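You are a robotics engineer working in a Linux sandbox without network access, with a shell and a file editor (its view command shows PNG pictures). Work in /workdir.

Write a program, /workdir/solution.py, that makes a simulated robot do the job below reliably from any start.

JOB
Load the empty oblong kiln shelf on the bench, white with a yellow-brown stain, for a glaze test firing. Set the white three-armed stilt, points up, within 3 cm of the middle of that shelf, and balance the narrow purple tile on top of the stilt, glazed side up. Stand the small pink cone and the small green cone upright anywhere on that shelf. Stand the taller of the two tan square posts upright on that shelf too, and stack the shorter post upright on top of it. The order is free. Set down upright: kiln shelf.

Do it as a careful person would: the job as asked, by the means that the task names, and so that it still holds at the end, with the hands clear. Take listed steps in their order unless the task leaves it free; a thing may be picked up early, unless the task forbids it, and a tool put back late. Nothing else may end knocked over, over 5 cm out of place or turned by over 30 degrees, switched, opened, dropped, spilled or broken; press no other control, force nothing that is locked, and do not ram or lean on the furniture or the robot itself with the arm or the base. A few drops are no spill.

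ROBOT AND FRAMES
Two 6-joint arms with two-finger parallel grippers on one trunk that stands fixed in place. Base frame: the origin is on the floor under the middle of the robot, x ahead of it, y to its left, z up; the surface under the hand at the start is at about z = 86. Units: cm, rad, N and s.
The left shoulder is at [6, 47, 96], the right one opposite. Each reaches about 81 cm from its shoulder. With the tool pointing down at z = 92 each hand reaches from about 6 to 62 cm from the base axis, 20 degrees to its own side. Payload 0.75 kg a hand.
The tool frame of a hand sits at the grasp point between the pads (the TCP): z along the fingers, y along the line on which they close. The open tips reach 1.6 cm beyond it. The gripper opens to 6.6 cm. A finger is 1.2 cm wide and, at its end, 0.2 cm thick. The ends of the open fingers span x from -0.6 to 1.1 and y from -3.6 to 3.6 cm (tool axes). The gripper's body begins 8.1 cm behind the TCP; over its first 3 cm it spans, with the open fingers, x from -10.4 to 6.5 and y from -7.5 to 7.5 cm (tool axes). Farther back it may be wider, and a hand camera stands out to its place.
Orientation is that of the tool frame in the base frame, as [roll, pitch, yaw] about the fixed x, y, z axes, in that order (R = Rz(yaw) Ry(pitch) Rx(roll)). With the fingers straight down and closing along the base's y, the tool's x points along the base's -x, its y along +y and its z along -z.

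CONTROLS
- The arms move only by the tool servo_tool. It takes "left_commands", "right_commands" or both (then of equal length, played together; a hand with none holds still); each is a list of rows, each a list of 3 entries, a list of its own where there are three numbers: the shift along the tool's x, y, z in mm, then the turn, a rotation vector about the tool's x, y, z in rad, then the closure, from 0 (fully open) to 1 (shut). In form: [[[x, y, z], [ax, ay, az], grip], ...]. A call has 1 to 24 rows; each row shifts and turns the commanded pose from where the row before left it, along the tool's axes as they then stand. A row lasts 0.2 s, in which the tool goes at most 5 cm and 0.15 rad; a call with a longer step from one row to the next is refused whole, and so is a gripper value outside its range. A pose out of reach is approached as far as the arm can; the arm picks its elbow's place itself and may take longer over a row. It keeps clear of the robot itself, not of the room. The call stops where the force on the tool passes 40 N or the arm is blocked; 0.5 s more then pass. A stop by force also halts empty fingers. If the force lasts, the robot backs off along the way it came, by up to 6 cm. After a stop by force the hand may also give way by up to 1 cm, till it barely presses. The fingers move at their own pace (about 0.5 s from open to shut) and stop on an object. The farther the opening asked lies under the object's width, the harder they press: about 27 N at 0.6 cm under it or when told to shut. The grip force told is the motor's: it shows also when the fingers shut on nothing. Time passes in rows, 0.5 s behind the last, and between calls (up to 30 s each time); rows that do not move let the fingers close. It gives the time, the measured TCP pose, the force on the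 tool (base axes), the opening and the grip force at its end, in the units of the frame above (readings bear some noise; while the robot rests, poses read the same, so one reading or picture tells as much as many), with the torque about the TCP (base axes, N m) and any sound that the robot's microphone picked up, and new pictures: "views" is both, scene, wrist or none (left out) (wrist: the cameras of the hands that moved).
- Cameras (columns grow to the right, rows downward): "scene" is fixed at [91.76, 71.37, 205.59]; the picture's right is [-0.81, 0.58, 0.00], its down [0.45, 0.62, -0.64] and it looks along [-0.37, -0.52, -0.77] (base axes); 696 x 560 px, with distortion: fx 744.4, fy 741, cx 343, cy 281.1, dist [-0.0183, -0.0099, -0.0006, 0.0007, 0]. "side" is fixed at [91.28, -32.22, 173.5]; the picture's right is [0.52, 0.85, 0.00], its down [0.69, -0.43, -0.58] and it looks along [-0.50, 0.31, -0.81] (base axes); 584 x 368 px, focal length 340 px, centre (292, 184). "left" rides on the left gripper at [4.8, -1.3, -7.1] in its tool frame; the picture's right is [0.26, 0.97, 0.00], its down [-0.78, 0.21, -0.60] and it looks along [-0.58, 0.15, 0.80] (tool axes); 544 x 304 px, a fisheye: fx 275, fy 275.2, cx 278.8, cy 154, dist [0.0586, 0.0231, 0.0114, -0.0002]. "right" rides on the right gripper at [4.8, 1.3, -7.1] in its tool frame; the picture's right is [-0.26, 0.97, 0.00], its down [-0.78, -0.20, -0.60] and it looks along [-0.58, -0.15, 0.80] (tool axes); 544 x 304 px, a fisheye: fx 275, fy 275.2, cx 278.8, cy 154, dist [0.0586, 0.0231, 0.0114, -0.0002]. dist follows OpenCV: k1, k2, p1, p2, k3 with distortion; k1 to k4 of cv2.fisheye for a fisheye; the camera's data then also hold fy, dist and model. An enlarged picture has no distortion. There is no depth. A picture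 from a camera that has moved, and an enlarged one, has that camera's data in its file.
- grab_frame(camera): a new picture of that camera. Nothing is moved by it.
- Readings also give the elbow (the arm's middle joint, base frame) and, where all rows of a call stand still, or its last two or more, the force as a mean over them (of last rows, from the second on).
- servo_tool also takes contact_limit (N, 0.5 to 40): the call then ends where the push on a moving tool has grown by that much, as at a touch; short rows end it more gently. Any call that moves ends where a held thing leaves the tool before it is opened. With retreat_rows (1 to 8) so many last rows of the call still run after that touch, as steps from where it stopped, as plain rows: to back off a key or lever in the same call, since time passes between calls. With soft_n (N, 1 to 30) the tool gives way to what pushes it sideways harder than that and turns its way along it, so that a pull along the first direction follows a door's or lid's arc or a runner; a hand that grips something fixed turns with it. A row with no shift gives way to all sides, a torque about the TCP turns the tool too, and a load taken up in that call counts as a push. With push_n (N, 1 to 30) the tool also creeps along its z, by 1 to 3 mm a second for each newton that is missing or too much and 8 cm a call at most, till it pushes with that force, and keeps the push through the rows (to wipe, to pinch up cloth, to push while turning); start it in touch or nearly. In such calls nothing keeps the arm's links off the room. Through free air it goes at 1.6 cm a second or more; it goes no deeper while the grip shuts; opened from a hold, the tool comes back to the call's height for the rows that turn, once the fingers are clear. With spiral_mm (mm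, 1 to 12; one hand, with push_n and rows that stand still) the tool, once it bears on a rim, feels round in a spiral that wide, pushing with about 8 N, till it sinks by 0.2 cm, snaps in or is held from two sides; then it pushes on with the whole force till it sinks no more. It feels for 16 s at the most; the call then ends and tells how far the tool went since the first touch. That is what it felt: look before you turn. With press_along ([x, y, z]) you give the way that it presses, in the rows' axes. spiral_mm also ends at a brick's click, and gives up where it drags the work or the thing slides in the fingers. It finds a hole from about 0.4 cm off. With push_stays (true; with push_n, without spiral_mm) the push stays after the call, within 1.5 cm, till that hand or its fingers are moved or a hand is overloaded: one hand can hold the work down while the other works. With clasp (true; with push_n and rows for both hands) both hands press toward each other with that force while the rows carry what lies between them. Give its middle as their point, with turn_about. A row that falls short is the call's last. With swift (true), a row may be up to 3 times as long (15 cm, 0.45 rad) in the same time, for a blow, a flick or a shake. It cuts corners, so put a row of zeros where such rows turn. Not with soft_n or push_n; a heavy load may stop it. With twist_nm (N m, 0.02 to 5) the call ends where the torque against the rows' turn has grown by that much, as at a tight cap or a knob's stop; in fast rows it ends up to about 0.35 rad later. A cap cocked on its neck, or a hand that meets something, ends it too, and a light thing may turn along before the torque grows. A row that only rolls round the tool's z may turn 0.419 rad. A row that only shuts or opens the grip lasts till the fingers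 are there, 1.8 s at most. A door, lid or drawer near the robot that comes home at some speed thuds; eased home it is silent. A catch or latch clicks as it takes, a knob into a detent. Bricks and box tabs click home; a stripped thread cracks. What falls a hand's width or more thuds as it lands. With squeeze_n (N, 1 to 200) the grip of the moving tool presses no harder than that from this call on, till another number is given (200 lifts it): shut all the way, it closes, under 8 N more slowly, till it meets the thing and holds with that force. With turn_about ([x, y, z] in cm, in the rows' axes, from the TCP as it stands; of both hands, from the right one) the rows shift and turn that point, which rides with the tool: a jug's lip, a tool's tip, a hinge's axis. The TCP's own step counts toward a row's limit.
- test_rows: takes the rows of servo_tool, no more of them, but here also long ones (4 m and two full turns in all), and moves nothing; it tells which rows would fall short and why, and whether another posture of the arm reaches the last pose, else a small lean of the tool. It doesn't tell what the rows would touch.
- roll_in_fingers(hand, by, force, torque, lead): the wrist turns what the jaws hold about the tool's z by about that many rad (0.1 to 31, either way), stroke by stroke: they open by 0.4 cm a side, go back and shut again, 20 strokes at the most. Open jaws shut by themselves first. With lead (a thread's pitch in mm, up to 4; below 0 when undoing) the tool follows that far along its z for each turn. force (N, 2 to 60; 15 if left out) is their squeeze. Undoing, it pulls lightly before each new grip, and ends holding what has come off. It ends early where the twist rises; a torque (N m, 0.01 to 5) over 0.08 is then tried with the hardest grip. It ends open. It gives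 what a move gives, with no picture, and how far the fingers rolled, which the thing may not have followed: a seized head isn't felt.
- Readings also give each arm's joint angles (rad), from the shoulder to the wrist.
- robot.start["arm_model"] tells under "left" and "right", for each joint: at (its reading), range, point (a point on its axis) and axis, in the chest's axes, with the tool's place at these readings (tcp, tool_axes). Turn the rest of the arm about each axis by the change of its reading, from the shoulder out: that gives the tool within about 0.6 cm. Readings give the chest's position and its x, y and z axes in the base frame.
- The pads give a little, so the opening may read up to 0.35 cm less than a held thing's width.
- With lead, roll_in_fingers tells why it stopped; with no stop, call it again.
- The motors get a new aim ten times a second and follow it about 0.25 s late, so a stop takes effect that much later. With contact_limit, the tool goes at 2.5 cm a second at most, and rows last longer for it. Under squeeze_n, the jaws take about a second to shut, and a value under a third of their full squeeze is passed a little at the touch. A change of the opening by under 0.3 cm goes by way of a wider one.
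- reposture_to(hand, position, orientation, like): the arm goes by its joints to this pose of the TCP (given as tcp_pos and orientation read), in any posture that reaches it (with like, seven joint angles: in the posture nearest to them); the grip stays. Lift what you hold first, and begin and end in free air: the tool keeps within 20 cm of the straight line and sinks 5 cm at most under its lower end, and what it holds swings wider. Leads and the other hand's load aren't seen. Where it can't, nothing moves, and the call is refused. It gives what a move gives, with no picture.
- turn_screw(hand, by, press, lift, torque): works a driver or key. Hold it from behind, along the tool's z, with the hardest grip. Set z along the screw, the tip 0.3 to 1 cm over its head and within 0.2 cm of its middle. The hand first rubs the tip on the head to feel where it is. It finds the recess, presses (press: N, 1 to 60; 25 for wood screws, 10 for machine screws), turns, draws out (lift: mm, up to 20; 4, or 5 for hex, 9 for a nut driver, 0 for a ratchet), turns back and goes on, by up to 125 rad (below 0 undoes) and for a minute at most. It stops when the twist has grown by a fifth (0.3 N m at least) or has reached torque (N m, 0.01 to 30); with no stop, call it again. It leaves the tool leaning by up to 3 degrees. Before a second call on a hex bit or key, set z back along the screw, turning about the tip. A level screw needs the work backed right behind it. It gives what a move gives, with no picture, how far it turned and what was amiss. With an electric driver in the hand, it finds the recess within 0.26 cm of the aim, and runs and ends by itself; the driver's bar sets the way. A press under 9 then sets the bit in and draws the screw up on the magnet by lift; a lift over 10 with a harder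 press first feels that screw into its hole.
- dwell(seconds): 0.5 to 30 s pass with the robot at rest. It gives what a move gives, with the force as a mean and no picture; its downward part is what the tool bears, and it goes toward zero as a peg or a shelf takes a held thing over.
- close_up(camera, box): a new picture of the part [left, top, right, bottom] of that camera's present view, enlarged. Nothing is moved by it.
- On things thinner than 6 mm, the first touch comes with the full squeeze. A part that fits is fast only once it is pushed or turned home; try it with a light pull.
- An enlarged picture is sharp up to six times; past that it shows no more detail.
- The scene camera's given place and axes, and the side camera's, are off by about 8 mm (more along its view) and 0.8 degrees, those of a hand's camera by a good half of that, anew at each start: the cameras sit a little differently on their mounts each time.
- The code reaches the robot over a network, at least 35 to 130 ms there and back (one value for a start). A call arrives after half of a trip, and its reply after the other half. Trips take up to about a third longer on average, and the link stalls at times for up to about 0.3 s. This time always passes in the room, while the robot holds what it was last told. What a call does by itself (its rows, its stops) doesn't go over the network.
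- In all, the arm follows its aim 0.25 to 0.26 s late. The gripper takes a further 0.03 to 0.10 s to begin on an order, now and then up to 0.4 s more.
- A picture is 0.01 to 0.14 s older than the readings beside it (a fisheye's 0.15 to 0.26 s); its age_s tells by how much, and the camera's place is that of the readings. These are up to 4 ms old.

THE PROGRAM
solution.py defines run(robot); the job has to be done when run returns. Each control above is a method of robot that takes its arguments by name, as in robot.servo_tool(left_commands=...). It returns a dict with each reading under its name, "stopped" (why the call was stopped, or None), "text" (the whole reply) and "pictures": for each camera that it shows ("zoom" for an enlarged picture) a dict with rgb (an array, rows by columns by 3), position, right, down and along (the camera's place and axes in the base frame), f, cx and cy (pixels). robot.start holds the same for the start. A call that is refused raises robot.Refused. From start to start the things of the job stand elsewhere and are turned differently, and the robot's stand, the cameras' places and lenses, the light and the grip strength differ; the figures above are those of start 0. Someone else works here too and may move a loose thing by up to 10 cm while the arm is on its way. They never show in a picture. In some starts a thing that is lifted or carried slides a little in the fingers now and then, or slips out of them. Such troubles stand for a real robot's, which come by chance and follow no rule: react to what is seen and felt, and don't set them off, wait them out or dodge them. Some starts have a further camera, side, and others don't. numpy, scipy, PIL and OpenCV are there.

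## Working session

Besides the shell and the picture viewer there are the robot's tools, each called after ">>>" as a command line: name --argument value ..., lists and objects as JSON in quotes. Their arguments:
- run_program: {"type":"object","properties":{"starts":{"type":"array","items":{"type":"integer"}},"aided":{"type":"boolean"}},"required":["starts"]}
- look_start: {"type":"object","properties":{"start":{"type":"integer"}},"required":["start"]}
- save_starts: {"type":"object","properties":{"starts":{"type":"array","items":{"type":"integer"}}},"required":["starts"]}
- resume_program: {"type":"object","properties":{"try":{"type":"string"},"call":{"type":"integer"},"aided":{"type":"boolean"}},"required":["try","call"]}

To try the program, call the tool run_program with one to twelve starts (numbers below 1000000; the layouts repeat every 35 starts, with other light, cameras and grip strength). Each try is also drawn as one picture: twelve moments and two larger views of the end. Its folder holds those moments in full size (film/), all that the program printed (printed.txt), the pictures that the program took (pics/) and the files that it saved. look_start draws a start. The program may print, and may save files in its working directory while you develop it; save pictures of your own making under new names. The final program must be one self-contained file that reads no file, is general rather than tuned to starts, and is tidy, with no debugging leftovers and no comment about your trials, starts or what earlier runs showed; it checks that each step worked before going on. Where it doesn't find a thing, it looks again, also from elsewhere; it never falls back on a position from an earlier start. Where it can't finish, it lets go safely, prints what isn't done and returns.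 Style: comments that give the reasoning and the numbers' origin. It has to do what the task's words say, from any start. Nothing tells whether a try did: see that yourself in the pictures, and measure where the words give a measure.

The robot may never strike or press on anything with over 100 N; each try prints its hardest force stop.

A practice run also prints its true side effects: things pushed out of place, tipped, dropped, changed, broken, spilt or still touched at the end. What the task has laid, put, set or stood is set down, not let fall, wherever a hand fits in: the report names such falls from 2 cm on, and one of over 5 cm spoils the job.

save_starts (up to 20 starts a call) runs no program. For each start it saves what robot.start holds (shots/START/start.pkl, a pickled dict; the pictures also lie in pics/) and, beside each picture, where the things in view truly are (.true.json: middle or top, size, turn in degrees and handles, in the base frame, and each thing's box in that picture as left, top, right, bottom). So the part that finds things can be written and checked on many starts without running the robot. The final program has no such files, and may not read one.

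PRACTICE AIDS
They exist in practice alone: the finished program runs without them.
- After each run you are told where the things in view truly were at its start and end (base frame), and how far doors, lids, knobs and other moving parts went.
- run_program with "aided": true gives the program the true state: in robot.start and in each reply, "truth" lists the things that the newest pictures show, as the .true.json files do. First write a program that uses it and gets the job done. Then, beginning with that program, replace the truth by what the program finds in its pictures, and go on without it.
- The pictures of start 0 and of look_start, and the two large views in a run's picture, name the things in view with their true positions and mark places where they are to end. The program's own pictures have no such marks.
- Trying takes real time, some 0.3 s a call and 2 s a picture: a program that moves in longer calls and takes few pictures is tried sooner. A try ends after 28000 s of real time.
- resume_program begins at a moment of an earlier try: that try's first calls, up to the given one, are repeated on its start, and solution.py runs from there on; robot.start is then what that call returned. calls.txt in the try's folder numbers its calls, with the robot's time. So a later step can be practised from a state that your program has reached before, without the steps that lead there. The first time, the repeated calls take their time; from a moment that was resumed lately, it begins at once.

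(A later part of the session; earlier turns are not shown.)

```bash
cd /workdir; cat dev/p9_plan.py
```

```text
# ---------------------------------------------------------------------------
# Planning. Every choice has a cost, about 1 for a mild drawback and infinite for what can't be done.
# ---------------------------------------------------------------------------

Grasp = namedtuple("Grasp", "tool width")                   # the tool's pose in the thing's frame
Plan = namedtuple("Plan", "cost arm name grasp goal")
# How the fingers lean against a thing's own vertical; the steep ones serve for one that has fallen over.
LEANS = np.array([-35, -25, -12, 0, 10, 20, 28, 35, 41, 46, 50]) * DEG
STEEP_LEANS = np.array([-115, -100, -85, -70, -60, -52, -44, 56, 65, 75, 90, 105, 120]) * DEG
# How far each finger stands off the thing on the way in, and after letting go.
ROOM_TO_PICK, ROOM_TO_LEAVE = 0.8, 0.45
BENCH_SOLID = Shape([box(-50, 150, -150, 150, -20, 0)], spacing=50)
SHELF_SOLID = Shape([box(-25, 25, -12.5, 12.5, 0, SHELF_HEIGHT)], spacing=0.6)
# How high things are carried: the hand strays by 0.3 cm, and a post may slide down in it by 2 cm.
# Other things, which a touch would upset, are passed higher still.
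LIFT, EXTRA_LIFT = 2.3, 0.8


@functools.cache
def grasps(name):
    """The ways to hold a thing: tool poses in its frame, widths and costs."""
    if name == "stilt":
        # By an arm. Holding it far out puts the hub beyond the fingers, which adds reach.
        holds = [(*rot([0, 0, k * 120 * DEG])[:2, 0] * r, 0.3, k * 120 * DEG + turn, 1.2, cost)
                 for k in range(3) for r, cost in ((2.1, 0), (2.7, 0.2)) for turn in (0, np.pi)]
    elif name == "tile":
        # Off the middle, the fingers miss the stilt's points, but the tile's weight twists them.
        holds = [(x, 0, 0.3, turn, 1.9, (x / 4) ** 2) for x in np.arange(-4.8, 4.9, 1.2) for turn in (0, np.pi)]
    elif "cone" in name:
        # By the plate, as the spike would snap.
        holds = [(0, 0, 0.2, k * np.pi / 2, 3.4 if k % 2 else 2.6, 0.2 * (k % 2)) for k in range(4)]
    else:
        # Not below the centre of mass, so that the post hangs straight, with a good length to slide.
        shape = SHAPES[name]
        holds = [(0, 0, max(shape.height / 2, shape.height - 4), k * np.pi / 2, 2 * shape.corners[:, 0].max(), 0) for k in range(4)]
    tools, widths, costs = [], [], []
    for (x, y, z, heading, width, cost), lean in itertools.product(holds, [*LEANS, *STEEP_LEANS] if FALLEN[name] else LEANS):
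        # Leaning lowers one end of the fingertips' edges.
        pinch, turn = [x, y, max(z, 0.2 + 0.48 * min(abs(np.sin(lean)), 0.77))], tool_turn(heading, lean)
        tools.append(pose(turn, pinch - turn @ PINCH))
        widths.append(round(width, 1))
        costs.append(cost)
    if name == "stilt":
        # On its points, its arms are held alike, but from their other face.
        tools += [pose(rot([np.pi, 0, 0]), ARM_TOP * UP) @ tool for tool in tools]
        widths, costs = 2 * widths, 2 * costs
    return np.array(tools), np.array(widths), np.array(costs)


def opening(width, room):
    return round(min(width + 2 * room, OPEN), 1)


def withdrawn(name, frames, tools):
    """The tool drawn off the thing, half back along the fingers and half upward, till it is well above."""
    top = (frames[..., 2, :3] @ SHAPES[name].corners.T).max(-1) + frames[..., 2, 3]
    way = UP - tools[..., :3, 2]
    rise = np.maximum(top + 2.5 - (tools[..., :3, :3] @ PINCH + tools[..., :3, 3])[..., 2], 5.5)
    return poses(tools[..., :3, :3], tools[..., :3, 3] + way * (rise / way[..., 2])[..., None])


def posture_cost(arm, q):
    """Keeps off the joints' ends, off a straight wrist, where the rolls swing wildly, and off a straight
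    elbow: below 0.7 rad its friction reads as a force of 40 N and stops the arm."""
    waist, shoulder, elbow, forearm, wrist, roll = np.moveaxis(q, -1, 0)
    inside = ((q > arm.chain.limits[:, 0] + 0.1) & (q < arm.chain.limits[:, 1] - 0.1)).all(-1)
    fine = inside & (np.abs(waist) < 2) & (elbow > 0.68) & (elbow < 2.8) & (np.abs(forearm) < 2.2) & (wrist > 0.25)
    cost = (np.interp(elbow, [0.68, 0.8, 1.15], [7, 1.5, 0]) + np.interp(wrist, [0.25, 0.6], [1.5, 0])
            + 0.3 * forearm ** 2 + 0.1 * roll ** 2)
    # Where something has gone wrong once, another posture is likelier to do.
    cost += 3 * sum(np.abs(q - mishap).max(-1) < 0.15 for mishap in arm.mishaps)
    return np.where(fine, cost, np.inf)


def pose_cost(arm, tools):
    """The cost of picking or putting with the tool so.

    Leaning beyond -46 or 57 degrees, a camera housing meets the bench unless the fingers are well above it.
    """
    lean = np.arctan2(-tools[..., 2, 0], -tools[..., 2, 2])
    fine = (lean > -62 * DEG) & (lean < 76 * DEG) & (np.abs(tools[..., 2, 1]) < 0.4)
    costs = np.where(fine, 0.5 * ((lean - 0.1) / 0.6) ** 2 + 8 * ((lean < -46 * DEG) | (lean > 57 * DEG)), np.inf)
    costs[fine] += posture_cost(arm, arm.posture(tools[fine]))
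    return costs


def gap_between(shape, frames, solids):
    """For each of the shape's poses, roughly the least distance to the solids, up to 4 cm."""
    gaps = np.full(len(frames), 4.0)
    for other, frame in solids:
        relative = inverse(frame) @ frames
        turn, place = relative[:, :3, :3], relative[:, None, :3, 3]
        near = shape.distance((other.middle - place) @ turn)[:, 0] < other.radius + gaps
        if near.any():
            turn, place = turn[near], place[near]
            gaps[near] = np.min([gaps[near], other.distance(shape.skin @ turn.transpose(0, 2, 1) + place).min(1),
                                 shape.distance((other.skin - place) @ turn).min(1)], 0)
    return gaps


def room(arm, tools, gap, solids, own=3):
    """For each pose of the tool, the least distance of hand and forearm to the solids and the arm itself."""
    hand = hand_shape(gap)
    gaps = gap_between(hand, tools, solids)
    _, elbow, wrist = arm.chain.forward(arm.posture(tools) + arm.offsets)
    shoulder = np.broadcast_to(arm.chain.shoulder, elbow.shape)

    def along(a, b, last=1.0):
        return apply(arm.base, a[:, None] + np.linspace(0, last, 9)[:, None] * (b - a)[:, None])

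    forearm = along(elbow, wrist)
    for shape, frame in solids:
        gaps = np.minimum(gaps, shape.distance(apply(inverse(frame), forearm)).min(1) - 3.2)
    # The arm's own parts as rows of balls: the foot, the upper arm and the forearm short of the wrist.
    # Their places are exactly known, so room there counts `own` times as much.
    for balls, radius in ((along(shoulder - 12 * UP, shoulder), 7.5), (along(shoulder, elbow), 4.5),
                          (along(elbow, wrist, 0.64), 2.2)):
        local = (balls - tools[:, None, :3, 3]) @ tools[:, :3, :3]
        gaps = np.minimum(gaps, own * (hand.distance(local).min(1) - radius))
    return gaps


def tightness(gaps):
    return np.where(gaps > 0.3, np.interp(gaps, [0.3, 0.8, 2.5], [3, 1, 0]), np.inf)


def grounds(world):
    return [(BENCH_SOLID, flat_pose(0, 0, BENCH_Z, 0)), (SHELF_SOLID, world.shelf)]


def clutter(world):
    return [(world.clutter, np.eye(4))]


def access_cost(world, arm, name, frames, tools, gap):
    """The cost of the hand's way between holding the thing in each pose and being drawn off it."""
    # Fingertips that hold a thing very low may touch the ground with it.
    spare = 0.0 if name in world.things else 0.35
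    away = withdrawn(name, frames, tools)
    cost = np.where(np.isfinite(posture_cost(arm, arm.posture(away))), 0.0, np.inf)
    for share in (0, 0.2, 0.5, 1):
        some = np.isfinite(cost)
        stage = tools[some] + share * (away[some] - tools[some])
        cost[some] = np.maximum(cost[some], tightness(room(arm, stage, gap, world.solids(name))))
        if share in (0, 1):
            cost[some] += np.where(gap_between(hand_shape(gap), stage, grounds(world)) > -spare, 0, np.inf)
            # What passes for clutter may be only a stain or a shadow, so it does not rule a way out.
            cost[some] += 3 * (gap_between(hand_shape(gap), stage, clutter(world)) < 0.5)
    return cost


def pick_costs(world, arm, name):
    """What each grasp costs where the thing now is."""
    tools, widths, costs = grasps(name)
    frame = world.things[name]
    costs = costs + pose_cost(arm, frame @ tools)
    for width in np.unique(widths):
        some = np.isfinite(costs) & (widths == width)
        if some.any():
            costs[some] += access_cost(world, arm, name, frame, frame @ tools[some],
                                       opening(width, ROOM_TO_PICK))
    return costs


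def on_support(name, goal):
    return name in SUPPORT and goal[2, 3] > SHELF_Z + 0.5 and goal[2, 2] > 0.9


def hover_height(name, goal):
    """How high over its goal a thing arrives."""
    return LIFT + EXTRA_LIFT * on_support(name, goal)


def reach_costs(arm, goals, tools):
    """The cost of the arm's posture for each goal (rows) and grasp (columns)."""
    placed = goals[:, None] @ tools
    placed[..., 2, 3] += 1.0
    return pose_cost(arm, placed)


def all_turns(name, frames, costs):
    """The poses with all their look-alikes, which differ in where a given hold puts the hand."""
    return (frames[:, None] @ look_alikes(name)).reshape(-1, 4, 4), np.repeat(costs, SHAPES[name].symmetry)


def spread_out(world, name, points, yaws):
    """Poses at those points that leave room round the thing, and the cost of their crowding."""
    nearest = np.full(len(points), 20.0)
    for shape, frame in world.solids(name):
        nearest = np.minimum(nearest, np.linalg.norm(points[:, None, :2] - apply(frame, shape.skin)[:, :2], axis=-1).min(1))
    free = nearest - np.linalg.norm(SHAPES[name].corners[:, :2], axis=1).max()
    frames = poses(turns(2, yaws), points[free > 1.5, None]).reshape(-1, 4, 4)
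    return frames, np.repeat(np.interp(free[free > 1.5], [1.5, 4, 9], [3, 1, 0]), len(yaws))


def goals_for(world, name):
    """The poses in which a thing may end, and their costs."""
    if name in SUPPORT:
        frames = world.things[SUPPORT[name]] @ SEATS[name]
        return frames, np.zeros(len(frames))
    yaws = np.arange(0, 360 / SHAPES[name].symmetry, 15) * DEG
    if name == "stilt":
        # Up to 1.6 of the 3 cm allowed may be spent on reach; the rest is left for errors.
        spots = np.vstack([[0, 0, SHELF_HEIGHT], ring(0.8, SHELF_HEIGHT, 8), ring(1.6, SHELF_HEIGHT, 12)])
        frames, costs = spread_out(world, name, apply(world.shelf, spots), yaws)
        return frames, costs + 0.6 * ((frames[:, :2, 3] - world.shelf[:2, 3]) ** 2).sum(1)
    # Well inside the rim, and outside the circle that the tile may sweep round the middle.
    spots = plane_grid(-21, 21.1, -8.75, 8.8, SHELF_HEIGHT, 1.75).reshape(-1, 3)
    frames, costs = spread_out(world, name, apply(world.shelf, spots[np.abs(spots[:, 0]) > 12]), yaws)
    local = np.abs(apply(inverse(world.shelf), frames[:, :3, 3]))
    costs += np.interp((SHELF_HALF - local[:, :2]).min(1), [3.5, 5.5], [0.5, 0])
    return frames, costs + np.interp(local[:, 0], [12, 16], [1, 0])


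def follow_up_costs(world, arms, name, goals):
    """For each goal of the stilt or the tall post, the cost of then setting its load on it."""
    load = next((load for load in SUPPORT if SUPPORT[load] == name), None)
    if load is None:
        return np.zeros(len(goals))
    (tools, widths, plain), (seats, _) = grasps(load), all_turns(load, SEATS[load], 0)
    fit = tightness(gap_between(hand_shape(opening(widths[0], ROOM_TO_LEAVE)), (seats[:, None] @ tools).reshape(-1, 4, 4),
                                [(SHAPES[name], UPRIGHT)])).reshape(len(seats), -1)
    best = np.full(len(goals), 30.0)
    for arm in arms:
        # A grasp that can't be had now can still be had by setting the load down on the way.
        costs = np.minimum(pick_costs(world, arm, load), plain + 6) if world.knows(load) else plain
        for seat, tight in zip(seats, fit):
            some = np.isfinite(tight + costs)
            best = np.minimum(best, (reach_costs(arm, goals @ seat, tools[some]) + (tight + costs)[some]).min(1))
    return best - best.min()


def level_routes(start, end):
    """The thing's poses, about 1.5 cm or 8 degrees apart, along the straight way and along bows beside it."""
    a, b = start[:3, 3], end[:3, 3]
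    length = np.linalg.norm((b - a)[:2])
    across = np.cross(UP, b - a) / (length + 1e-6)
    turn = wrap(yaw_of(end @ inverse(start)))
    bows = [(0, 0)] + list(itertools.product((-8, 8, -16, 16), (0, -0.7, 0.7))) * int(length > 8)
    # The roll joint may allow only the long way round.
    for total in (turn, turn - 2 * np.pi * np.sign(turn)):
        tilt = rotvec(rot([0, 0, -total]) @ end[:3, :3] @ start[:3, :3].T)
        share = np.linspace(0, 1, int(max(length / 1.3, np.hypot(total, np.linalg.norm(tilt)) / 0.14)) + 3)
        turned = turns(2, total * share) @ Rotation.from_rotvec(np.outer(share, tilt)).as_matrix() @ start[:3, :3]
        for width, skew in bows:
            aside = width * (np.sin(np.pi * share) + skew / 2 * np.sin(2 * np.pi * share))
            yield poses(turned, a + np.outer(share, b - a) + np.outer(aside, across))


def drivable(arm, q):
    """Whether the arm can go along those postures without stretching more than at their ends."""
    return (q[:, 2].min() > min(q[[0, -1], 2].min(), 0.8) - 0.04 and q[:, 4].min() > 0.2
            and np.abs(np.diff(q, axis=0)).max() < 0.5
            and ((q > arm.chain.limits[:, 0] + 0.06) & (q < arm.chain.limits[:, 1] - 0.06)).all())


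def margins(frames, end_gaps, margin):
    """The room that a path must keep: the margin, or less near its ends, which are as tight as they are.

    The gaps have a row for each end and a column for each kind of obstacle.
    """
    away = np.linalg.norm(frames[:, None, :2, 3] - frames[[0, -1], :2, 3], axis=-1, keepdims=True)
    return np.minimum((end_gaps - 0.15 + 0.08 * away).min(1), margin)


def carry_path(world, arm, name, grasp, start, goal):
    """The postures that carry a lifted thing to just over its goal, and what that way costs.

    It keeps as low as all else allows, so that a thing that slips has little way to fall.
    """
    end, shape = shifted(goal, hover_height(name, goal) * UP), SHAPES[name]
    solids = world.solids(name) + grounds(world)

    def gaps(frames):
        tools, sagged = frames @ grasp.tool, poses(frames[:, :3, :3], frames[:, :3, 3] - EXTRA_LIFT * UP)
        known = [gap_between(shape, frames, solids), gap_between(shape, sagged, world.solids(name)),
                 room(arm, tools, grasp.width, solids)]
        # The clutter's height has a centimetre to spare in it.
        raised = poses(frames[:, :3, :3], frames[:, :3, 3] + 1.0 * UP)
        unknown = [gap_between(shape, raised, clutter(world)),
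                   gap_between(hand_shape(grasp.width), raised @ grasp.tool, clutter(world))]
        return np.c_[np.min(known, 0), np.min(unknown, 0)]

    end_gaps, best = gaps(np.array([start, end])), (None, np.inf)
    for frames in level_routes(start, end):
        run = np.r_[0, np.cumsum(np.linalg.norm(np.diff(frames[:, :2, 3], axis=0), axis=1))]
        detour = 0.04 * (run[-1] - np.linalg.norm((end - start)[:2, 3]))
        if detour > best[1] - 0.3 or not drivable(arm, arm.posture(frames @ grasp.tool)):
            continue
        need, blocked = margins(frames, end_gaps, LIFT - 0.15), np.ones(len(frames), bool)
        for height in BENCH_Z + LIFT + np.array([0, 1.2, 2.2, 3.4, 4.6, 6, 7.5, 9.6, 11.5, 13.6, 16, 19, 23]):
            if blocked.any():
                frames[blocked, 2, 3] = height
                blocked[blocked] = (gaps(frames[blocked]) < need[blocked]).any(1)
        # Steps in height become steep ramps, and the ends are joined straight up and down.
        frames[[0, -1], 2, 3] = start[2, 3], end[2, 3]
        frames[:, 2, 3] = (frames[:, 2, 3] - 2 * np.abs(run - run[:, None])).max(1)
        frames = np.concatenate([np.linspace(start, frames[0], 4), frames[1:-1], np.linspace(frames[-1], end, 4)])
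        q = arm.posture(frames @ grasp.tool)
        over = (frames[:, 2, 3] - SHELF_Z - LIFT).clip(0)
        cost = detour + 0.012 * over.sum() + 0.15 * max(over.max() - over[[0, -1]].max(), 0)
        if not blocked.any() and cost < best[1] and drivable(arm, q):
            best = (q, cost)
    return best


def best_put(world, arm, name, start, holds, goals):
    """The cheapest plan to take a lifted thing from the start to one of the goals with one of the holds."""
    (tools, widths, hold_costs), (frames, goal_costs) = holds, all_turns(name, *goals)
    usable = np.isfinite(hold_costs)
    tools, widths, hold_costs = tools[usable], widths[usable], hold_costs[usable]
    way = np.linalg.norm(frames[:, :3, 3] - start[:3, 3], axis=1)
    costs = (goal_costs + 0.03 * way)[:, None] + hold_costs + reach_costs(arm, frames, tools)
    order = np.argsort(costs, axis=None)[:min(np.isfinite(costs).sum(), 1500)]
    best, tried = Plan(np.inf, arm, name, None, None), np.zeros(len(tools))
    # Collisions are dear to test, so the choices are tested in batches, the cheapest first.
    for first in range(0, len(order), 150):
        goal, hold = np.unravel_index(order[first:first + 150], costs.shape)
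        total = costs[goal, hold]
        if total[0] > best.cost - 0.5:
            break
        for width in np.unique(widths[hold]):
            some = widths[hold] == width
            total[some] += access_cost(world, arm, name, frames[goal[some]], frames[goal[some]] @ tools[hold[some]],
                                       opening(width, ROOM_TO_LEAVE))
        for i in np.argsort(total):
            # A hold that has been tried twice would do little better with another goal.
            if total[i] < best.cost - 0.5 and tried[hold[i]] < max(2, 8 // len(tools)) and tried.sum() < 12:
                tried[hold[i]] += 1
                grasp = Grasp(tools[hold[i]], widths[hold[i]])
                cost = total[i] + carry_path(world, arm, name, grasp, start, frames[goal[i]])[1]
                if cost < best.cost:
                    best = Plan(cost, arm, name, grasp, frames[goal[i]])
    return best


def plan_move(world, arms, name, goals):
    """The cheapest plan for a thing that is yet to be picked up."""
    tools, widths, _ = grasps(name)
    start = shifted(world.things[name], LIFT * UP)
    return min((best_put(world, arm, name, start, (tools, widths, pick_costs(world, arm, name)), goals)
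                for arm in arms), key=lambda plan: plan.cost)


def spare_goals(world, name, rests):
    """Poses of those kinds on free bench before the shelves, where a thing can wait for another grasp."""
    size = SHAPES[name].radius
    points = plane_grid(25.5 + size / 2, 50 - size, -48, 48, BENCH_Z, 4).reshape(-1, 3)
    points = points[(world.clutter.distance(points) > size + 2) & ~world.on_shelf(points, -size - 2)]
    frames, costs = [], []
    for rest in rests:
        yaws = np.arange(0, 360 / SHAPES[name].symmetry, 30) if abs(rest[2, 2]) > 0.9 else np.arange(0, 360, 45)
        flat, crowding = spread_out(world, name, points, yaws * DEG)
        frames.append(flat @ rest)
        costs.append(crowding + 3 * (1 - rest[2, 2]))
    return np.concatenate(frames), np.concatenate(costs)


def waiting_goals(world, name, start):
    """Spare poses for a thing that is now so. One that has fallen over may stay so, and only be turned."""
    return spare_goals(world, name, [UPRIGHT] + [nearest_rest(name, start)] * bool(fallen(start)))


def relay_goals(world, arms, name, start, goals):
    """The spare poses, each with the cost of going on from there to one of the goals."""
    frames, costs = waiting_goals(world, name, start)
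    (tools, _, plain), (ends, end_costs) = grasps(name), all_turns(name, *goals)
    onward = np.full(len(frames), np.inf)
    for arm in arms:
        finish = (reach_costs(arm, ends, tools) + end_costs[:, None]).min(0) + plain
        some = np.isfinite(finish)
        onward = np.minimum(onward, (reach_costs(arm, frames, tools[some]) + finish[some]).min(1, initial=np.inf))
    return frames, costs + onward


def plan_thing(world, arms, name, start, move):
    """A plan that takes the thing to its goal or, if that is much dearer, to a place on the way.

    `move` gives the cheapest plan for some goals.
    """
    if name in TILTED and fallen(start):
        goals = spare_goals(world, name, TILTED[name])
    elif name in SUPPORT and not world.done(SUPPORT[name]):
        return move(waiting_goals(world, name, start))
    else:
        frames, costs = goals_for(world, name)
        goals = frames, costs + follow_up_costs(world, arms, name, frames)
    plan = move(goals)
    if plan.cost > 8 and len(goals[0]):
        relay = move(relay_goals(world, arms, name, start, goals))
        if relay.cost < plan.cost:
            later = copy.copy(world)
            later.things = {**world.things, name: relay.goal}
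            if plan_move(later, arms, name, goals).cost + 4 < plan.cost:
                return relay
    return plan


def between(first, last):
    return np.linspace(first, last, int(np.abs(last - first).max() / 0.04) + 2)


def ways_up(arm, q):
    """Ways to raise the hand from a posture, the plainest first."""
    tool = arm.tool(q)
    # Swinging the shoulder back works from any posture, but it also moves the hand outward.
    ways = [q[None]] + [between(q, q - angle * np.eye(6)[1]) for angle in (0.12, 0.25, 0.45)]
    for way, length in itertools.product((UP - tool[:3, 2], UP, -tool[:3, 2]), (7, 14)):
        line = arm.posture(np.linspace(tool, shifted(tool, length * way / np.linalg.norm(way)), 10))
        ways += [line] * bool(drivable(arm, line))
    return ways


def free_path(world, arm, goal):
    """Postures, leg by leg, that take the empty hand to the goal posture; None if all ways are shut."""
    solids = world.solids() + grounds(world) + clutter(world)
    outs, ins = ways_up(arm, arm.q), ways_up(arm, goal)
    # A way that lacks some of the 3 cm of room, or a little near a tight end, is the last resort.
    best = (0.55, None)
    for first, last in sorted(itertools.product(range(len(outs)), range(len(ins))), key=sum):
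        legs = [outs[first], between(outs[first][-1], ins[last][-1]), ins[last][::-1]]
        tools = arm.tool(np.concatenate(legs))
        gaps = room(arm, tools, round(arm.gap, 1), solids, own=10)[:, None]
        need = margins(tools, gaps[[0, -1]], 3.0)
        lack = ((need - gaps) / np.maximum(need, 0.5)).max()
        if lack < best[0]:
            best = (lack, [leg for leg in legs if len(leg) > 1])
        if lack <= 0:
            break
    return best[1]


def viewpoint(world, arms, point, earlier):
    """The arm and posture that best see the point, from another side than the earlier cameras' places."""
    turn = tool_turn(np.arange(0, 360, 30)[:, None] * DEG, np.array([0, 20, 40]) * DEG).reshape(-1, 3, 3)
    # A point here in the tool frame shows between the open fingers, 24 cm from the camera.
    tools = poses(turn, point - turn @ [-5, 0, 15])
    best = (np.inf, None, None)
    for arm in arms:
        q, eyes = arm.posture(tools), (tools @ arm.given_mount)[:, :3, 3]
        cost = posture_cost(arm, q) + tightness(room(arm, tools, OPEN, world.solids() + grounds(world)) - 1.5)
        cost += 5 * np.array([hidden_by(world.solids(*world.lost), eye, point[None] + UP)[0] for eye in eyes])
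        cost += 0.2 * (eyes[:, 2].max() - eyes[:, 2])
        for other in earlier:
            cost += 3 * (np.linalg.norm(eyes - other, axis=1) < 15)
        if cost.min() < best[0]:
            best = (cost.min(), arm, q[cost.argmin()])
    return best[1:]
```

```bash
cd /workdir; cat dev/p7_arm.py dev/p8_world.py
```

```text
# ---------------------------------------------------------------------------
# The hand, in its tool frame, measured in close-ups
# ---------------------------------------------------------------------------

OPEN = 6.6
# The pads slope back by 5 degrees, so the fingers hold with the edges of their tips, which are 1 cm
# long. This is the middle between those edges.
PINCH = np.array([0.35, 0.0, 1.6])
# Slices through a finger: z, the span in x, and the span in y counted from the tip's inner edge.
FINGER = [(1.61, -0.13, 0.83, 0.01, 0.2), (-2.4, -1.55, 1.66, 0.39, 1.9), (-3.6, -2.0, 1.95, 0.5, 2.35),
          (-5.2, -2.75, 2.9, 0.62, 2.6), (-7.5, -2.1, 2.1, 0.7, 2.7)]
# The rail, the wrist and the two camera housings, each with 0.5 cm to spare.
HAND_BODY = [box(-2.7, 2.7, -8, 8, -10.8, -7.2), np.vstack([ring(4.2, -22.5), ring(4.2, -10)])] + [
    [(x, y, z) for x, z in profile for y in (-2.9, 2.9)] for profile in (
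        [(2, -7.5), (5.7, -6.2), (6.9, -8), (5.5, -9.6), (2, -9.6)],
        [(-4, -8.3), (-10.4, -8.8), (-12.1, -12), (-7.6, -14.5), (-2, -13.5)])]


def fingers(gap, slices=FINGER):
    return [[(x, side * (gap / 2 + y), z) for z, x0, x1, y0, y1 in slices for x in (x0, x1) for y in (y0, y1)]
            for side in (-1, 1)]


@functools.cache
def hand_shape(gap):
    return Shape(fingers(gap) + HAND_BODY, spacing=0.55)


def fit_mount(view, gap):
    """Where a hand's camera sits, from the outlines of the open fingers; None if they don't show.

    The view's frame is the camera's given pose in the tool frame, which may be off by over a centimetre.
    """
    shape, given = Shape(fingers(gap, FINGER[:2]), spacing=0.12), view.frame
    shape.blunt[:] = True
    # The model's cut through the fingers is no real edge.
    cut = FINGER[1][0] + 0.05
    seen = shape.visible(given[:3, 3]) & (shape.points[:, 2] > cut)
    points, outward = shape.points[seen], np.cross(shape.tangents[seen], shape.points[seen] - given[:3, 3])
    outward *= 0.12 * np.sign((outward * (shape.first + shape.second)[seen]).sum(1, keepdims=True)) / np.linalg.norm(
        outward, axis=1, keepdims=True)
    # A rough search first, for the shifts that put black just inside the outline and light just outside.
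    shifts = np.array(list(itertools.product(np.arange(-1.8, 1.81, 0.18), repeat=3)))
    level = np.log(view.smooth.max(-1) + 25)
    inside, outside = (sample(level, view.project(points + side * outward - shifts[:, None])) for side in (-1, 1))
    best = (0.85, None)
    for shift in shifts[np.argsort(-ramp(outside - inside, 0, 0.6).mean(1))[[0, 3, 8, 20]]]:
        x = np.r_[shift, np.zeros(3)]
        for reach in (7, 5, 3):
            view.frame = nudged(given, x)
            matches = edge_matches(view, shape, np.eye(4), reach)
            matches = tuple(part[matches[0][:, 2] > cut] for part in matches)
            found = strong(matches, 0.2)
            x, _ = robust_fit(lambda p: edge_misses(view, found, np.eye(4), nudged(given, p)), x,
                              [0.5] * 3 + [0.008] * 3, max(0.15 * reach, 0.5), 4)
        share = (np.abs(edge_misses(view, found, np.eye(4), nudged(given, x))) < 0.8).sum() / len(points)
        if share > best[0]:
            best = (share, nudged(given, x))
    return best[1]


# ---------------------------------------------------------------------------
# Driving an arm
# ---------------------------------------------------------------------------

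class Trouble(Exception):
    """A step did not go as planned; the job goes on from a fresh look."""


# How far the six joints' zeros and the scene camera's frame (shift, turn) may be off.
CALIBRATION_SPREAD = np.array([0.04, 0.02, 0.02, 0.06, 0.04, 0.05, 2.5, 2.5, 0.2, 0.003, 0.003, 0.015])
MOST_LEAD = 0.015       # rad a joint, which presses with 15 to 25 N


class Arm:
    """One arm: what it was last told, what its motors read, and where its tool truly is.

    Postures are motor readings. Poses are in the scene camera's frame, in which the things are known.
    """

    def __init__(self, robot, name):
        self.robot, self.name = robot, name
        self.chain = Chain(robot.start["arm_model"][name], robot.start["chest position"])
        self.read(robot.start)
        self.told, self.grip, self.load = self.reading, 0.0, 0.0
        self.given_mount = inverse(self.reading) @ View(robot.start["pictures"][name]).frame
        # Per joint: the way it last went, where it last went on, and what its aim must lead it by.
        self.way, self.anchor, self.lead = np.zeros(6), self.q.copy(), np.zeros(6)
        self.offsets, self.base, self.mount, self.sightings = np.zeros(6), np.eye(4), None, []
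        self.in_step, self.mishaps = False, []

    def read(self, reply):
        turn = Rotation.from_euler("xyz", reply[self.name + "_orientation"]).as_matrix()
        self.reading = pose(turn, reply[self.name + "_tcp_pos"])
        self.q, self.gap = self.chain.backward(self.reading), reply[self.name + "_finger_gap"]

    def tool(self, q=None):
        return self.base @ self.chain.forward((self.q if q is None else q) + self.offsets)[0]

    def posture(self, tool):
        return self.chain.backward(inverse(self.base) @ tool) - self.offsets

    def calibrate(self, tool, covariance):
        """Takes in a sighting of the tool's true pose. The readings' error is a fixed angle a joint."""
        floor = np.diag([0.06] * 3 + [0.0015] * 3) ** 2
        self.sightings.append((self.q, tool, np.linalg.inv(np.linalg.cholesky(covariance + floor))))
        postures = np.array([sighting[0] for sighting in self.sightings])

        def residuals(x):
            tools = nudged(np.eye(4), x[6:]) @ self.chain.forward(postures + x[:6])[0]
            return np.concatenate([weight @ difference(seen, model)
                                   for model, (_, seen, weight) in zip(tools, self.sightings)])

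        # Unweighted rounds first: at the outset every sighting looks like an outlier.
        x, _ = robust_fit(lambda p: residuals(p) / 5, np.zeros(12), CALIBRATION_SPREAD, 10, 1)
        x, _ = robust_fit(residuals, x, CALIBRATION_SPREAD, 1.5, 6)
        self.offsets, self.base = x[:6], nudged(np.eye(4), x[6:])
        # What is left, such as the bending under a load, holds near this posture.
        model = self.tool()
        rest = floor @ np.linalg.solve(floor + covariance, difference(tool, model))
        self.base = nudged(model, rest) @ inverse(model) @ self.base

    def strain(self, q):
        """Per joint, the aim that makes up for gravity, and how far friction holds the joint back.

        Both grow with the levers; the factors, in mrad, were fitted to the readings of many moves.
        """
        frame, elbow, wrist = self.chain.forward(np.r_[0, q[1:]])
        tool, elbow, wrist = np.array([frame[:3, 3], elbow, wrist]) - self.chain.shoulder
        upper, fore, hand = elbow[0], tool[0] - elbow[0], tool[0] - wrist[0]
        sag = [0, -0.62 * upper - 0.35 * fore - 0.38 * self.load * tool[0], -(0.17 + 0.16 * self.load) * fore,
               0.44 * self.chain.mirror * tool[1], -(0.21 + 1.2 * self.load) * hand, 0]
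        return 1e-3 * np.array([sag, [2.7, 10.0 + 0.32 * upper + 0.1 * fore, 6.4, 1.1, 3.0, 2.6]])

    def get_in_step(self):
        """Rows count from the pose last commanded, which no reading tells; this makes it a known one."""
        aim = self.q + self.strain(self.q)[0]
        target = self.chain.forward(aim)[0]
        self.read(self.robot.reposture_to(
            hand=self.name, position=target[:3, 3].tolist(), like=np.insert(aim, 2, 0).tolist(),
            orientation=Rotation.from_matrix(target[:3, :3]).as_euler("xyz").tolist()))
        self.told, self.in_step = target, True

    def lose_step(self, why):
        """After a stop, the robot counts further rows from about where the tool is."""
        self.told, self.in_step = self.reading, False
        raise Trouble(why)

    def send(self, rows):
        in_step, self.in_step = self.in_step, False
        for first in range(0, len(rows), 24):
            reply = self.robot.servo_tool(**{self.name + "_commands": rows[first:first + 24]})
            self.read(reply)
            if reply["stopped"] or "out of reach" in reply["text"]:
                self.lose_step(reply["stopped"] or f"the {self.name} arm fell short")
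        self.in_step = in_step

    def rest_rows(self, count):
        return [[[0, 0, 0], [0, 0, 0], self.grip]] * count

    def play(self, postures, rest):
        """One row a posture. Each joint is aimed beyond it by the friction of the way it goes."""
        # Told to pass a joint's end, or to straighten the elbow beyond 0.6 rad, the robot would stop short
        # without a word and count further rows from there.
        low, high = self.chain.limits.T + [[0.04], [-0.04]]
        low[2] = 0.62
        rows, self.anchor, postures = [], self.q.copy(), np.clip(postures, low, high)
        for q in postures:
            # A step of the encoders, 1.5 mrad, is no reason to turn round.
            moved = np.abs(q - self.anchor) > 0.0016
            self.way[moved], self.anchor[moved] = np.sign(q - self.anchor)[moved], q[moved]
            sag, friction = self.strain(q)
            target = self.chain.forward(np.clip(q + sag + self.way * friction + self.lead, low, high))[0]
            step = difference(target, self.told)
            parts = int(max(np.linalg.norm(step[:3]) / 4.9, np.linalg.norm(step[3:]) / 0.147)) + 1
            for _ in range(parts):
                axes = self.told[:3, :3].T
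                rows.append([(10 * axes @ step[:3] / parts).tolist(), (axes @ step[3:] / parts).tolist(), self.grip])
                self.told = nudged(self.told, step / parts)
        self.send(rows + self.rest_rows(rest))
        # Friction and sag leave the tool up to 1.5 cm and 2 degrees off.
        off = difference(self.reading, self.chain.forward(postures[-1])[0])
        if np.linalg.norm(off[:3]) > 3 or np.linalg.norm(off[3:]) > 4 * DEG:
            self.lose_step(f"the {self.name} arm is not where it was sent")

    def follow(self, path, speed, rest=0):
        """Along closely spaced postures, easing in and out, at up to `speed` cm/s or 0.03 rad a cm."""
        tools = self.chain.forward(path)[0]
        steps = np.array([difference(b, a) for a, b in zip(tools, tools[1:])])
        lengths = np.r_[0, np.cumsum(1e-6 + np.maximum(np.linalg.norm(steps[:, :3], axis=1),
                                                       np.linalg.norm(steps[:, 3:], axis=1) / 0.03))]
        # Easing makes the fastest row 1.5 times the mean; a long way is split over calls.
        rows = 1.5 * lengths[-1] / (0.2 * speed)
        calls = int(rows / 19) + 1
        share = np.linspace(0, 1, int(rows / calls) + 3)[1:]
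        self.lead *= 0.5
        for call in range(calls):
            at = (call + share ** 2 * (3 - 2 * share)) / calls * lengths[-1]
            postures = np.array([np.interp(at, lengths, joint) for joint in path.T]).T
            self.play(postures, rest if call == calls - 1 else 1)

    def line(self, tool):
        """Postures along the straight way from where the tool is to that pose."""
        start = self.tool()
        step = difference(tool, start)
        return self.posture(np.array([nudged(start, share * step) for share in np.linspace(0, 1, 12)]))

    def miss(self, tool):
        """From where the fingertips are to where that pose has them."""
        return apply(tool, PINCH) - apply(self.tool(), PINCH)

    def move(self, tool, speed=6.0, within=0.4, tries=3):
        """Straight to the pose, then corrected till the fingertips are within that many cm of it."""
        goal = self.posture(tool)
        if np.abs(goal - self.q).max() > 0.02:
            self.follow(self.line(tool), speed, 2)
        elif np.linalg.norm(self.miss(tool)) > within:
            self.play([goal], 2)
        for _ in range(tries):
            if np.linalg.norm(self.miss(tool)) < within:
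                break
            # A joint that fell short gets more lead; one that went too far mainly has to turn round.
            # The lead is bounded, as the hand may be standing on something.
            error = goal - self.q
            self.lead = (self.lead + np.where(error * self.way > 0, 0.8, 0.4) * error).clip(-MOST_LEAD, MOST_LEAD)
            self.play([goal], 2)
        if np.linalg.norm(self.miss(tool)) > within and np.abs(self.lead).max() == MOST_LEAD:
            # It does stand on something, and eases off so that the fingers can move without dragging.
            self.lead[:] = 0
            self.play([self.posture(shifted(self.tool(), 0.12 * UP))], 2)

    def open_to(self, gap):
        grip = float(np.clip(1 - gap / OPEN, 0, 1))
        if grip != self.grip:
            self.grip = grip
            self.send(self.rest_rows(3))

    def picture(self):
        """A wide view from the hand, without distortion, with the fingers masked."""
        # The picture is up to 0.26 s old, and the arm creeps for about a second after a move.
        self.send(self.rest_rows(1))
        view = View(self.robot.close_up(camera=self.name, box=[60, 0, 484, 304])["pictures"]["zoom"])
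        self.q = self.chain.backward(view.frame @ inverse(self.given_mount))
        view.frame = self.given_mount
        if self.mount is None and self.gap > 6:
            self.mount = fit_mount(view, self.gap)
        view.frame = self.given_mount if self.mount is None else self.mount
        # The fingers are black, and the bench shows through their frames.
        outline = grow(silhouette(view, Shape(fingers(self.gap)), np.eye(4)), 4)
        view.usable = ~grow(outline & (view.smooth.max(-1) < 75), 3)
        view.frame = self.tool() @ view.frame
        return view


# ---------------------------------------------------------------------------
# What is known of the bench
# ---------------------------------------------------------------------------

SUPPORT = {"tile": "stilt", "short post": "tall post"}
# The stilt's points are 4.85 cm apart, too far for the 1.9 cm tile, which therefore lies across the
# hub between them: square to one arm and 0.55 cm toward it, which leaves 0.6 cm to the nearest points.
SEATS = {"tile": np.array([flat_pose(0, 0, ARM_TOP + 0.12, k * 120 * DEG) @ flat_pose(0.55, 0, 0, np.pi / 2)
                           for k in range(3)]),
         "short post": flat_pose(0, 0, SHAPES["tall post"].height, 0)[None]}
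# A right fit scores 0.75 to 1, or down to 0.4 in poor light, and a fit to anything else rarely above 0.55.
GONE, STILL_THERE, FOUND = 0.35, 0.55, 0.68


class World:
    """The poses of the shelf and the things, kept up to date from the cameras."""

    def __init__(self, robot):
        self.robot = robot
        self.shelf = self.scene_frame = self.wood_map = self.coat_map = self.clutter = None
        # A lost thing keeps its last pose, so that the arms still keep clear of that place.
        self.things, self.lost = {}, set()

    def knows(self, name):
        return name in self.things and name not in self.lost

    def solids(self, *without):
        return [(SHAPES[name], frame) for name, frame in self.things.items() if name not in without]

    def on_shelf(self, points, margin=0.0):
        return (np.abs(apply(inverse(self.shelf), points)[..., :2]) < SHELF_HALF - margin).all(-1)

    def ground(self, points):
        """The height of the shelf or the bench under the points."""
        return np.where(self.on_shelf(points), SHELF_Z, BENCH_Z)

    def at_rest(self, name, frame):
        """How a thing that is free in about that pose will stand or lie on what is under it."""
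        rest = nearest_rest(name, frame)
        x, y, _ = middle = apply(frame, SHAPES[name].core.mean(0) * (rest is not UPRIGHT))
        z = self.ground(middle)
        if self.knows(SUPPORT.get(name)):
            seat = (self.things[SUPPORT[name]] @ SEATS[name][0])[:3, 3]
            z = seat[2] if np.linalg.norm((middle - seat)[:2]) < 2 and middle[2] > seat[2] - 0.7 else z
        return flat_pose(x, y, z, yaw_of(frame @ inverse(rest))) @ rest

    def places(self, name, middle, radius=13):
        """Points round the middle at which the thing could stand; it may have been moved by 10 cm."""
        x, y = np.round(middle[:2])
        grid = plane_grid(max(x - radius, 18), x + radius, y - radius, y + radius, BENCH_Z, 0.5).reshape(-1, 3)
        grid[:, 2] = self.ground(grid)
        if self.knows(SUPPORT.get(name)):
            x, y, z = (self.things[SUPPORT[name]] @ SEATS[name][0])[:3, 3]
            grid = np.vstack([grid, plane_grid(x - 2.5, x + 2.6, y - 2.5, y + 2.6, z, 0.5).reshape(-1, 3)])
        return grid[np.linalg.norm(grid[:, :2] - middle[:2], axis=1) < radius]

    def set_tone(self, view):
        """Sets the wood's tone in this view, from the wood and the shelf's coat that it shows."""
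        wood = self.wood_map.points[::10, ::10][self.wood_map.known[::10, ::10]]
        coat = apply(self.shelf, self.coat_map.points[::10, ::10].reshape(-1, 3))
        points = np.vstack([wood, coat])
        pixels = view.project(points)
        values = tones(sample(view.smooth, pixels[None])[0])
        values[len(wood):] -= [0.34, -0.125, -0.16]
        away = np.linalg.norm(points - view.frame[:3, 3], axis=1)
        seen = view.shows(pixels) & ((points - view.frame[:3, 3]) @ view.frame[:3, 2] > 2)
        near = seen & (away < away[seen].min(initial=1e3) + 30)
        view.wood = np.median(values[near], 0) if near.any() else tones(np.median(view.rgb, (0, 1)))

    def scene(self, middle=None, radius=14):
        """The scene camera's picture, or its close-up round a point; None if that is out of view."""
        if middle is None:
            view = View(self.robot.grab_frame(camera="scene")["pictures"]["scene"])
        else:
            whole = View(self.robot.start["pictures"]["scene"])
            whole.frame = self.scene_frame
            centre, half = whole.project(middle), int(radius * whole.pixels_per_cm(middle))
            if not whole.shows(centre):
                return None
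            corner = np.clip(centre - half, 0, whole.size - 2 * half).astype(int)
            reply = self.robot.close_up(camera="scene", box=[*corner.tolist(), *(corner + 2 * half).tolist()])
            view = View(reply["pictures"]["zoom"])
        view.frame = self.scene_frame
        self.set_tone(view)
        return view

    def sharp_scene(self):
        """The scene camera's whole view at three times its plain sharpness."""
        whole = View(self.robot.grab_frame(camera="scene")["pictures"]["scene"])
        size = (whole.size * 0.345).astype(int)
        corners = [((whole.size - size) * share).astype(int) for share in itertools.product((0, 0.5, 1), repeat=2)]
        return stitch(whole, [View(self.robot.close_up(
            camera="scene", box=[*corner.tolist(), *(corner + size).tolist()])["pictures"]["zoom"])
            for corner in corners])

    def map_bench(self):
        """Finds the shelf and the things, and maps the markings of bench and shelf."""
        view = self.sharp_scene()
        rough = find_shelf(view)
        if rough is None:
            raise Trouble("the shelf is not in sight")
        self.shelf, share = fit_shelf(view, rough, level=True)
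        if share < 0.4:
            raise Trouble("the shelf's border does not show")
        self.scene_frame, view.wood = view.frame, wood_tone(view)
        self.search_everywhere(view)
        free = view.usable & ~self.covered(view)
        bench, wood = free & ~grow(silhouette(view, SHAPES["shelf"], self.shelf), 4), bare_wood(view)
        # Nothing else lies on the shelf, on the things, or before the bench's edge at x = 23.5.
        clear = view.shows(view.project(Clutter.GRID), view.usable & (wood | ~bench))
        self.clutter = Clutter(clear | self.on_shelf(Clutter.GRID, -1) | (Clutter.GRID[..., 0] < 27))
        self.wood_map = PlaneMap(view, np.eye(4), (24, 100, -80, 80), BENCH_Z, bench & wood)
        self.coat_map = PlaneMap(view, self.shelf, (-23.8, 23.8, -11.7, 11.7), SHELF_HEIGHT, free)

    def covered(self, view):
        mask = np.zeros(view.usable.shape, np.uint8)
        for shape, frame in self.solids():
            silhouette(view, shape, frame, mask)
        return grow(mask, 4)

    def look(self, arm, held=None):
        """A view from the hand. Where the maps tell its place, that corrects the arm's calibration."""
        view = arm.picture()
        believed, usable = view.frame, view.usable
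        if held is not None:
            view.usable = usable & ~grow(silhouette(view, SHAPES[held.name], arm.tool() @ inverse(held.grasp.tool)), 8)
        surfaces = [(self.wood_map, np.eye(4), lambda v: v.usable & ~self.covered(v)
                     & ~grow(silhouette(v, SHAPES["shelf"], self.shelf), 4)),
                    (self.coat_map, self.shelf, lambda v: v.usable & ~self.covered(v))]
        # Before the first sighting the camera may be 5 cm and 7 degrees off, later hardly at all.
        for share in ([1, 0.6, 0.4, 0.2][min(len(arm.sightings), 3)], 0.7):
            covariance = locate_camera(view, surfaces, self.shelf, self.solids(),
                                       share * np.array([2, 2, 1, 0.05, 0.05, 0.05]))
            if covariance is not None:
                break
        if covariance is not None and arm.mount is not None:
            # The camera's uncertain turn also shifts the tool, which lies some way before it.
            tool = view.frame @ inverse(arm.mount)
            lever = np.eye(6)
            lever[:3, 3:] = np.cross(np.eye(3), tool[:3, 3] - view.frame[:3, 3]).T
            arm.calibrate(tool, lever @ covariance @ lever.T)
            believed = arm.tool() @ arm.mount
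        view.frame = believed
        self.set_tone(view)
        view.usable = usable
        return view

    def note(self, name, frame):
        self.things[name] = frame
        self.lost.discard(name)

    def search(self, view, name, places, rests, carried=()):
        """Looks for a thing at those places, lying in one of those ways; tells whether it is there."""
        others = self.solids(name, *self.lost) + list(carried)
        fits = []
        for rest in rests:
            fits += [fit_thing(view, name, guess, others) for guess in guesses(view, name, rest, places, 5)]
            if any(fit.quality > 0.9 and fit.share > 0.7 for fit in fits):
                break
        for fit in sorted((fit for fit in fits if fit.share > 0.4), key=lambda fit: -fit.quality)[:2]:
            fit = best_fit(view, name, fit.frame, others)
            middle = apply(fit.frame, SHAPES[name].core).mean(0)
            taken = any(shape.distance(apply(inverse(other), middle)) < 0.2 for shape, other in others)
            if fit.quality > FOUND and fit.share > 0.4 and not taken:
                self.note(name, self.foot_first(name, fit.frame))
                return True
        return False

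    def foot_first(self, name, frame):
        """A post's ends look alike. One that has fallen over has its foot at the end where it stood."""
        if "post" not in name or name not in self.things or not fallen(frame):
            return frame
        reverse = frame @ pose(rot([np.pi, 0, 0]), SHAPES[name].height * UP)
        return min(frame, reverse, key=lambda each: np.linalg.norm((each - self.things[name])[:2, 3]))

    def search_everywhere(self, view):
        """For what is missing: first in the strip before the shelves, and the tall things first, which
        may hide others."""
        for anywhere, name in itertools.product((False, True), ("tall post", "short post", *THINGS[:4])):
            if not self.knows(name):
                places = self.places(name, np.array([40, 0]), 75)
                self.search(view, name, places[anywhere | (places[:, 0] < 52) & (places[:, 2] == BENCH_Z)], [UPRIGHT])

    def refresh(self, view, name, finest=0.0, carried=()):
        """Checks a thing, and looks round for it if it is not in its place. Tells whether it was seen.

        Its pose is corrected, unless by less than `finest` cm, which a distant camera can't judge.
        """
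        known, others = self.things[name], self.solids(name, *self.lost) + list(carried)
        fit, settled = best_fit(view, name, known, others), self.at_rest(name, known)
        if displacement(name, settled, known) > 0.05:
            fit = better(fit, [best_fit(view, name, settled, others)], 0.0)
        if fit.share > 0.3 and fit.quality > (STILL_THERE if self.knows(name) else FOUND):
            self.note(name, fit.frame if displacement(name, fit.frame, known) >= finest else known)
            return True
        if fit.share <= 0.3 and self.knows(name):
            return False
        # The sliver that shows of a half hidden thing is no proof that it has gone.
        if fit.quality < GONE and fit.share > 0.45:
            self.lost.add(name)
        return self.search(view, name, self.places(name, known[:3, 3]), [UPRIGHT] + FALLEN[name], carried)

    def loaded(self, name):
        """Whether this thing carries the one that belongs on it."""
        return any(self.knows(load) and np.linalg.norm((self.things[load] - self.things[name])[:2, 3]) < 2.5
                   and (self.things[load] - self.things[name])[2, 3] > 0.6
                   for load in SUPPORT if SUPPORT[load] == name)

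    def done(self, name):
        """Whether a thing stands where the job wants it."""
        if not self.knows(name) or self.things[name][2, 2] < np.cos(5 * DEG):
            return False
        place = self.things[name][:3, 3]
        if name in SUPPORT:
            support = SUPPORT[name]
            return (self.done(support) and self.loaded(support)
                    and np.linalg.norm((place - self.things[support][:3, 3])[:2]) < 1.2)
        if name == "stilt":
            # The middle of its outline is 0.6 cm off its hub, and that too must be within the 3 cm.
            return np.linalg.norm((place - self.shelf[:3, 3])[:2]) < 2.2
        return self.on_shelf(place, 2.2) and abs(place[2] - SHELF_Z) < 0.5

    def survey(self):
        """Checks everything with the scene camera, close up where the plain picture leaves a doubt."""
        view = self.scene()
        self.follow_shelf(view)
        for name in sorted(self.things, key=lambda name: -self.things[name][2, 3]):
            known = self.things[name]
            fit = fit_thing(view, name, known, self.solids(name, *self.lost))
            sure = fit.quality > 0.8 and displacement(name, fit.frame, known) < 0.6
            if not (self.knows(name) and (sure or self.loaded(name))):
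                near = self.scene(known[:3, 3] + 2 * UP)
                if near is not None:
                    self.refresh(near, name, 0.4)
        self.search_everywhere(view)

    def follow_shelf(self, view):
        """If the shelf has been pushed, moves it, and what is on it, to its new place."""
        frame, share = fit_shelf(view, self.shelf, self.solids())
        rough = find_shelf(view) if share < 0.5 else None
        if rough is not None:
            # The search knows no difference between the shelf's two ends; the map does.
            flipped = abs(wrap(yaw_of(rough) - yaw_of(self.shelf))) > np.pi / 2
            frame, share = fit_shelf(view, rough @ flat_pose(0, 0, 0, np.pi * flipped), self.solids())
        if share >= 0.5 and displacement("shelf", frame, self.shelf) > 0.5:
            for name, thing in list(self.things.items()):
                if self.on_shelf(thing[:3, 3]):
                    self.things[name] = frame @ inverse(self.shelf) @ thing
            self.shelf = frame


def displacement(name, frame, other):
    """The farthest that any corner of the thing lies from its place in the other pose."""
    corners = SHAPES[name].corners
    return np.linalg.norm(apply(frame, corners) - apply(other, corners), axis=1).max()
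```

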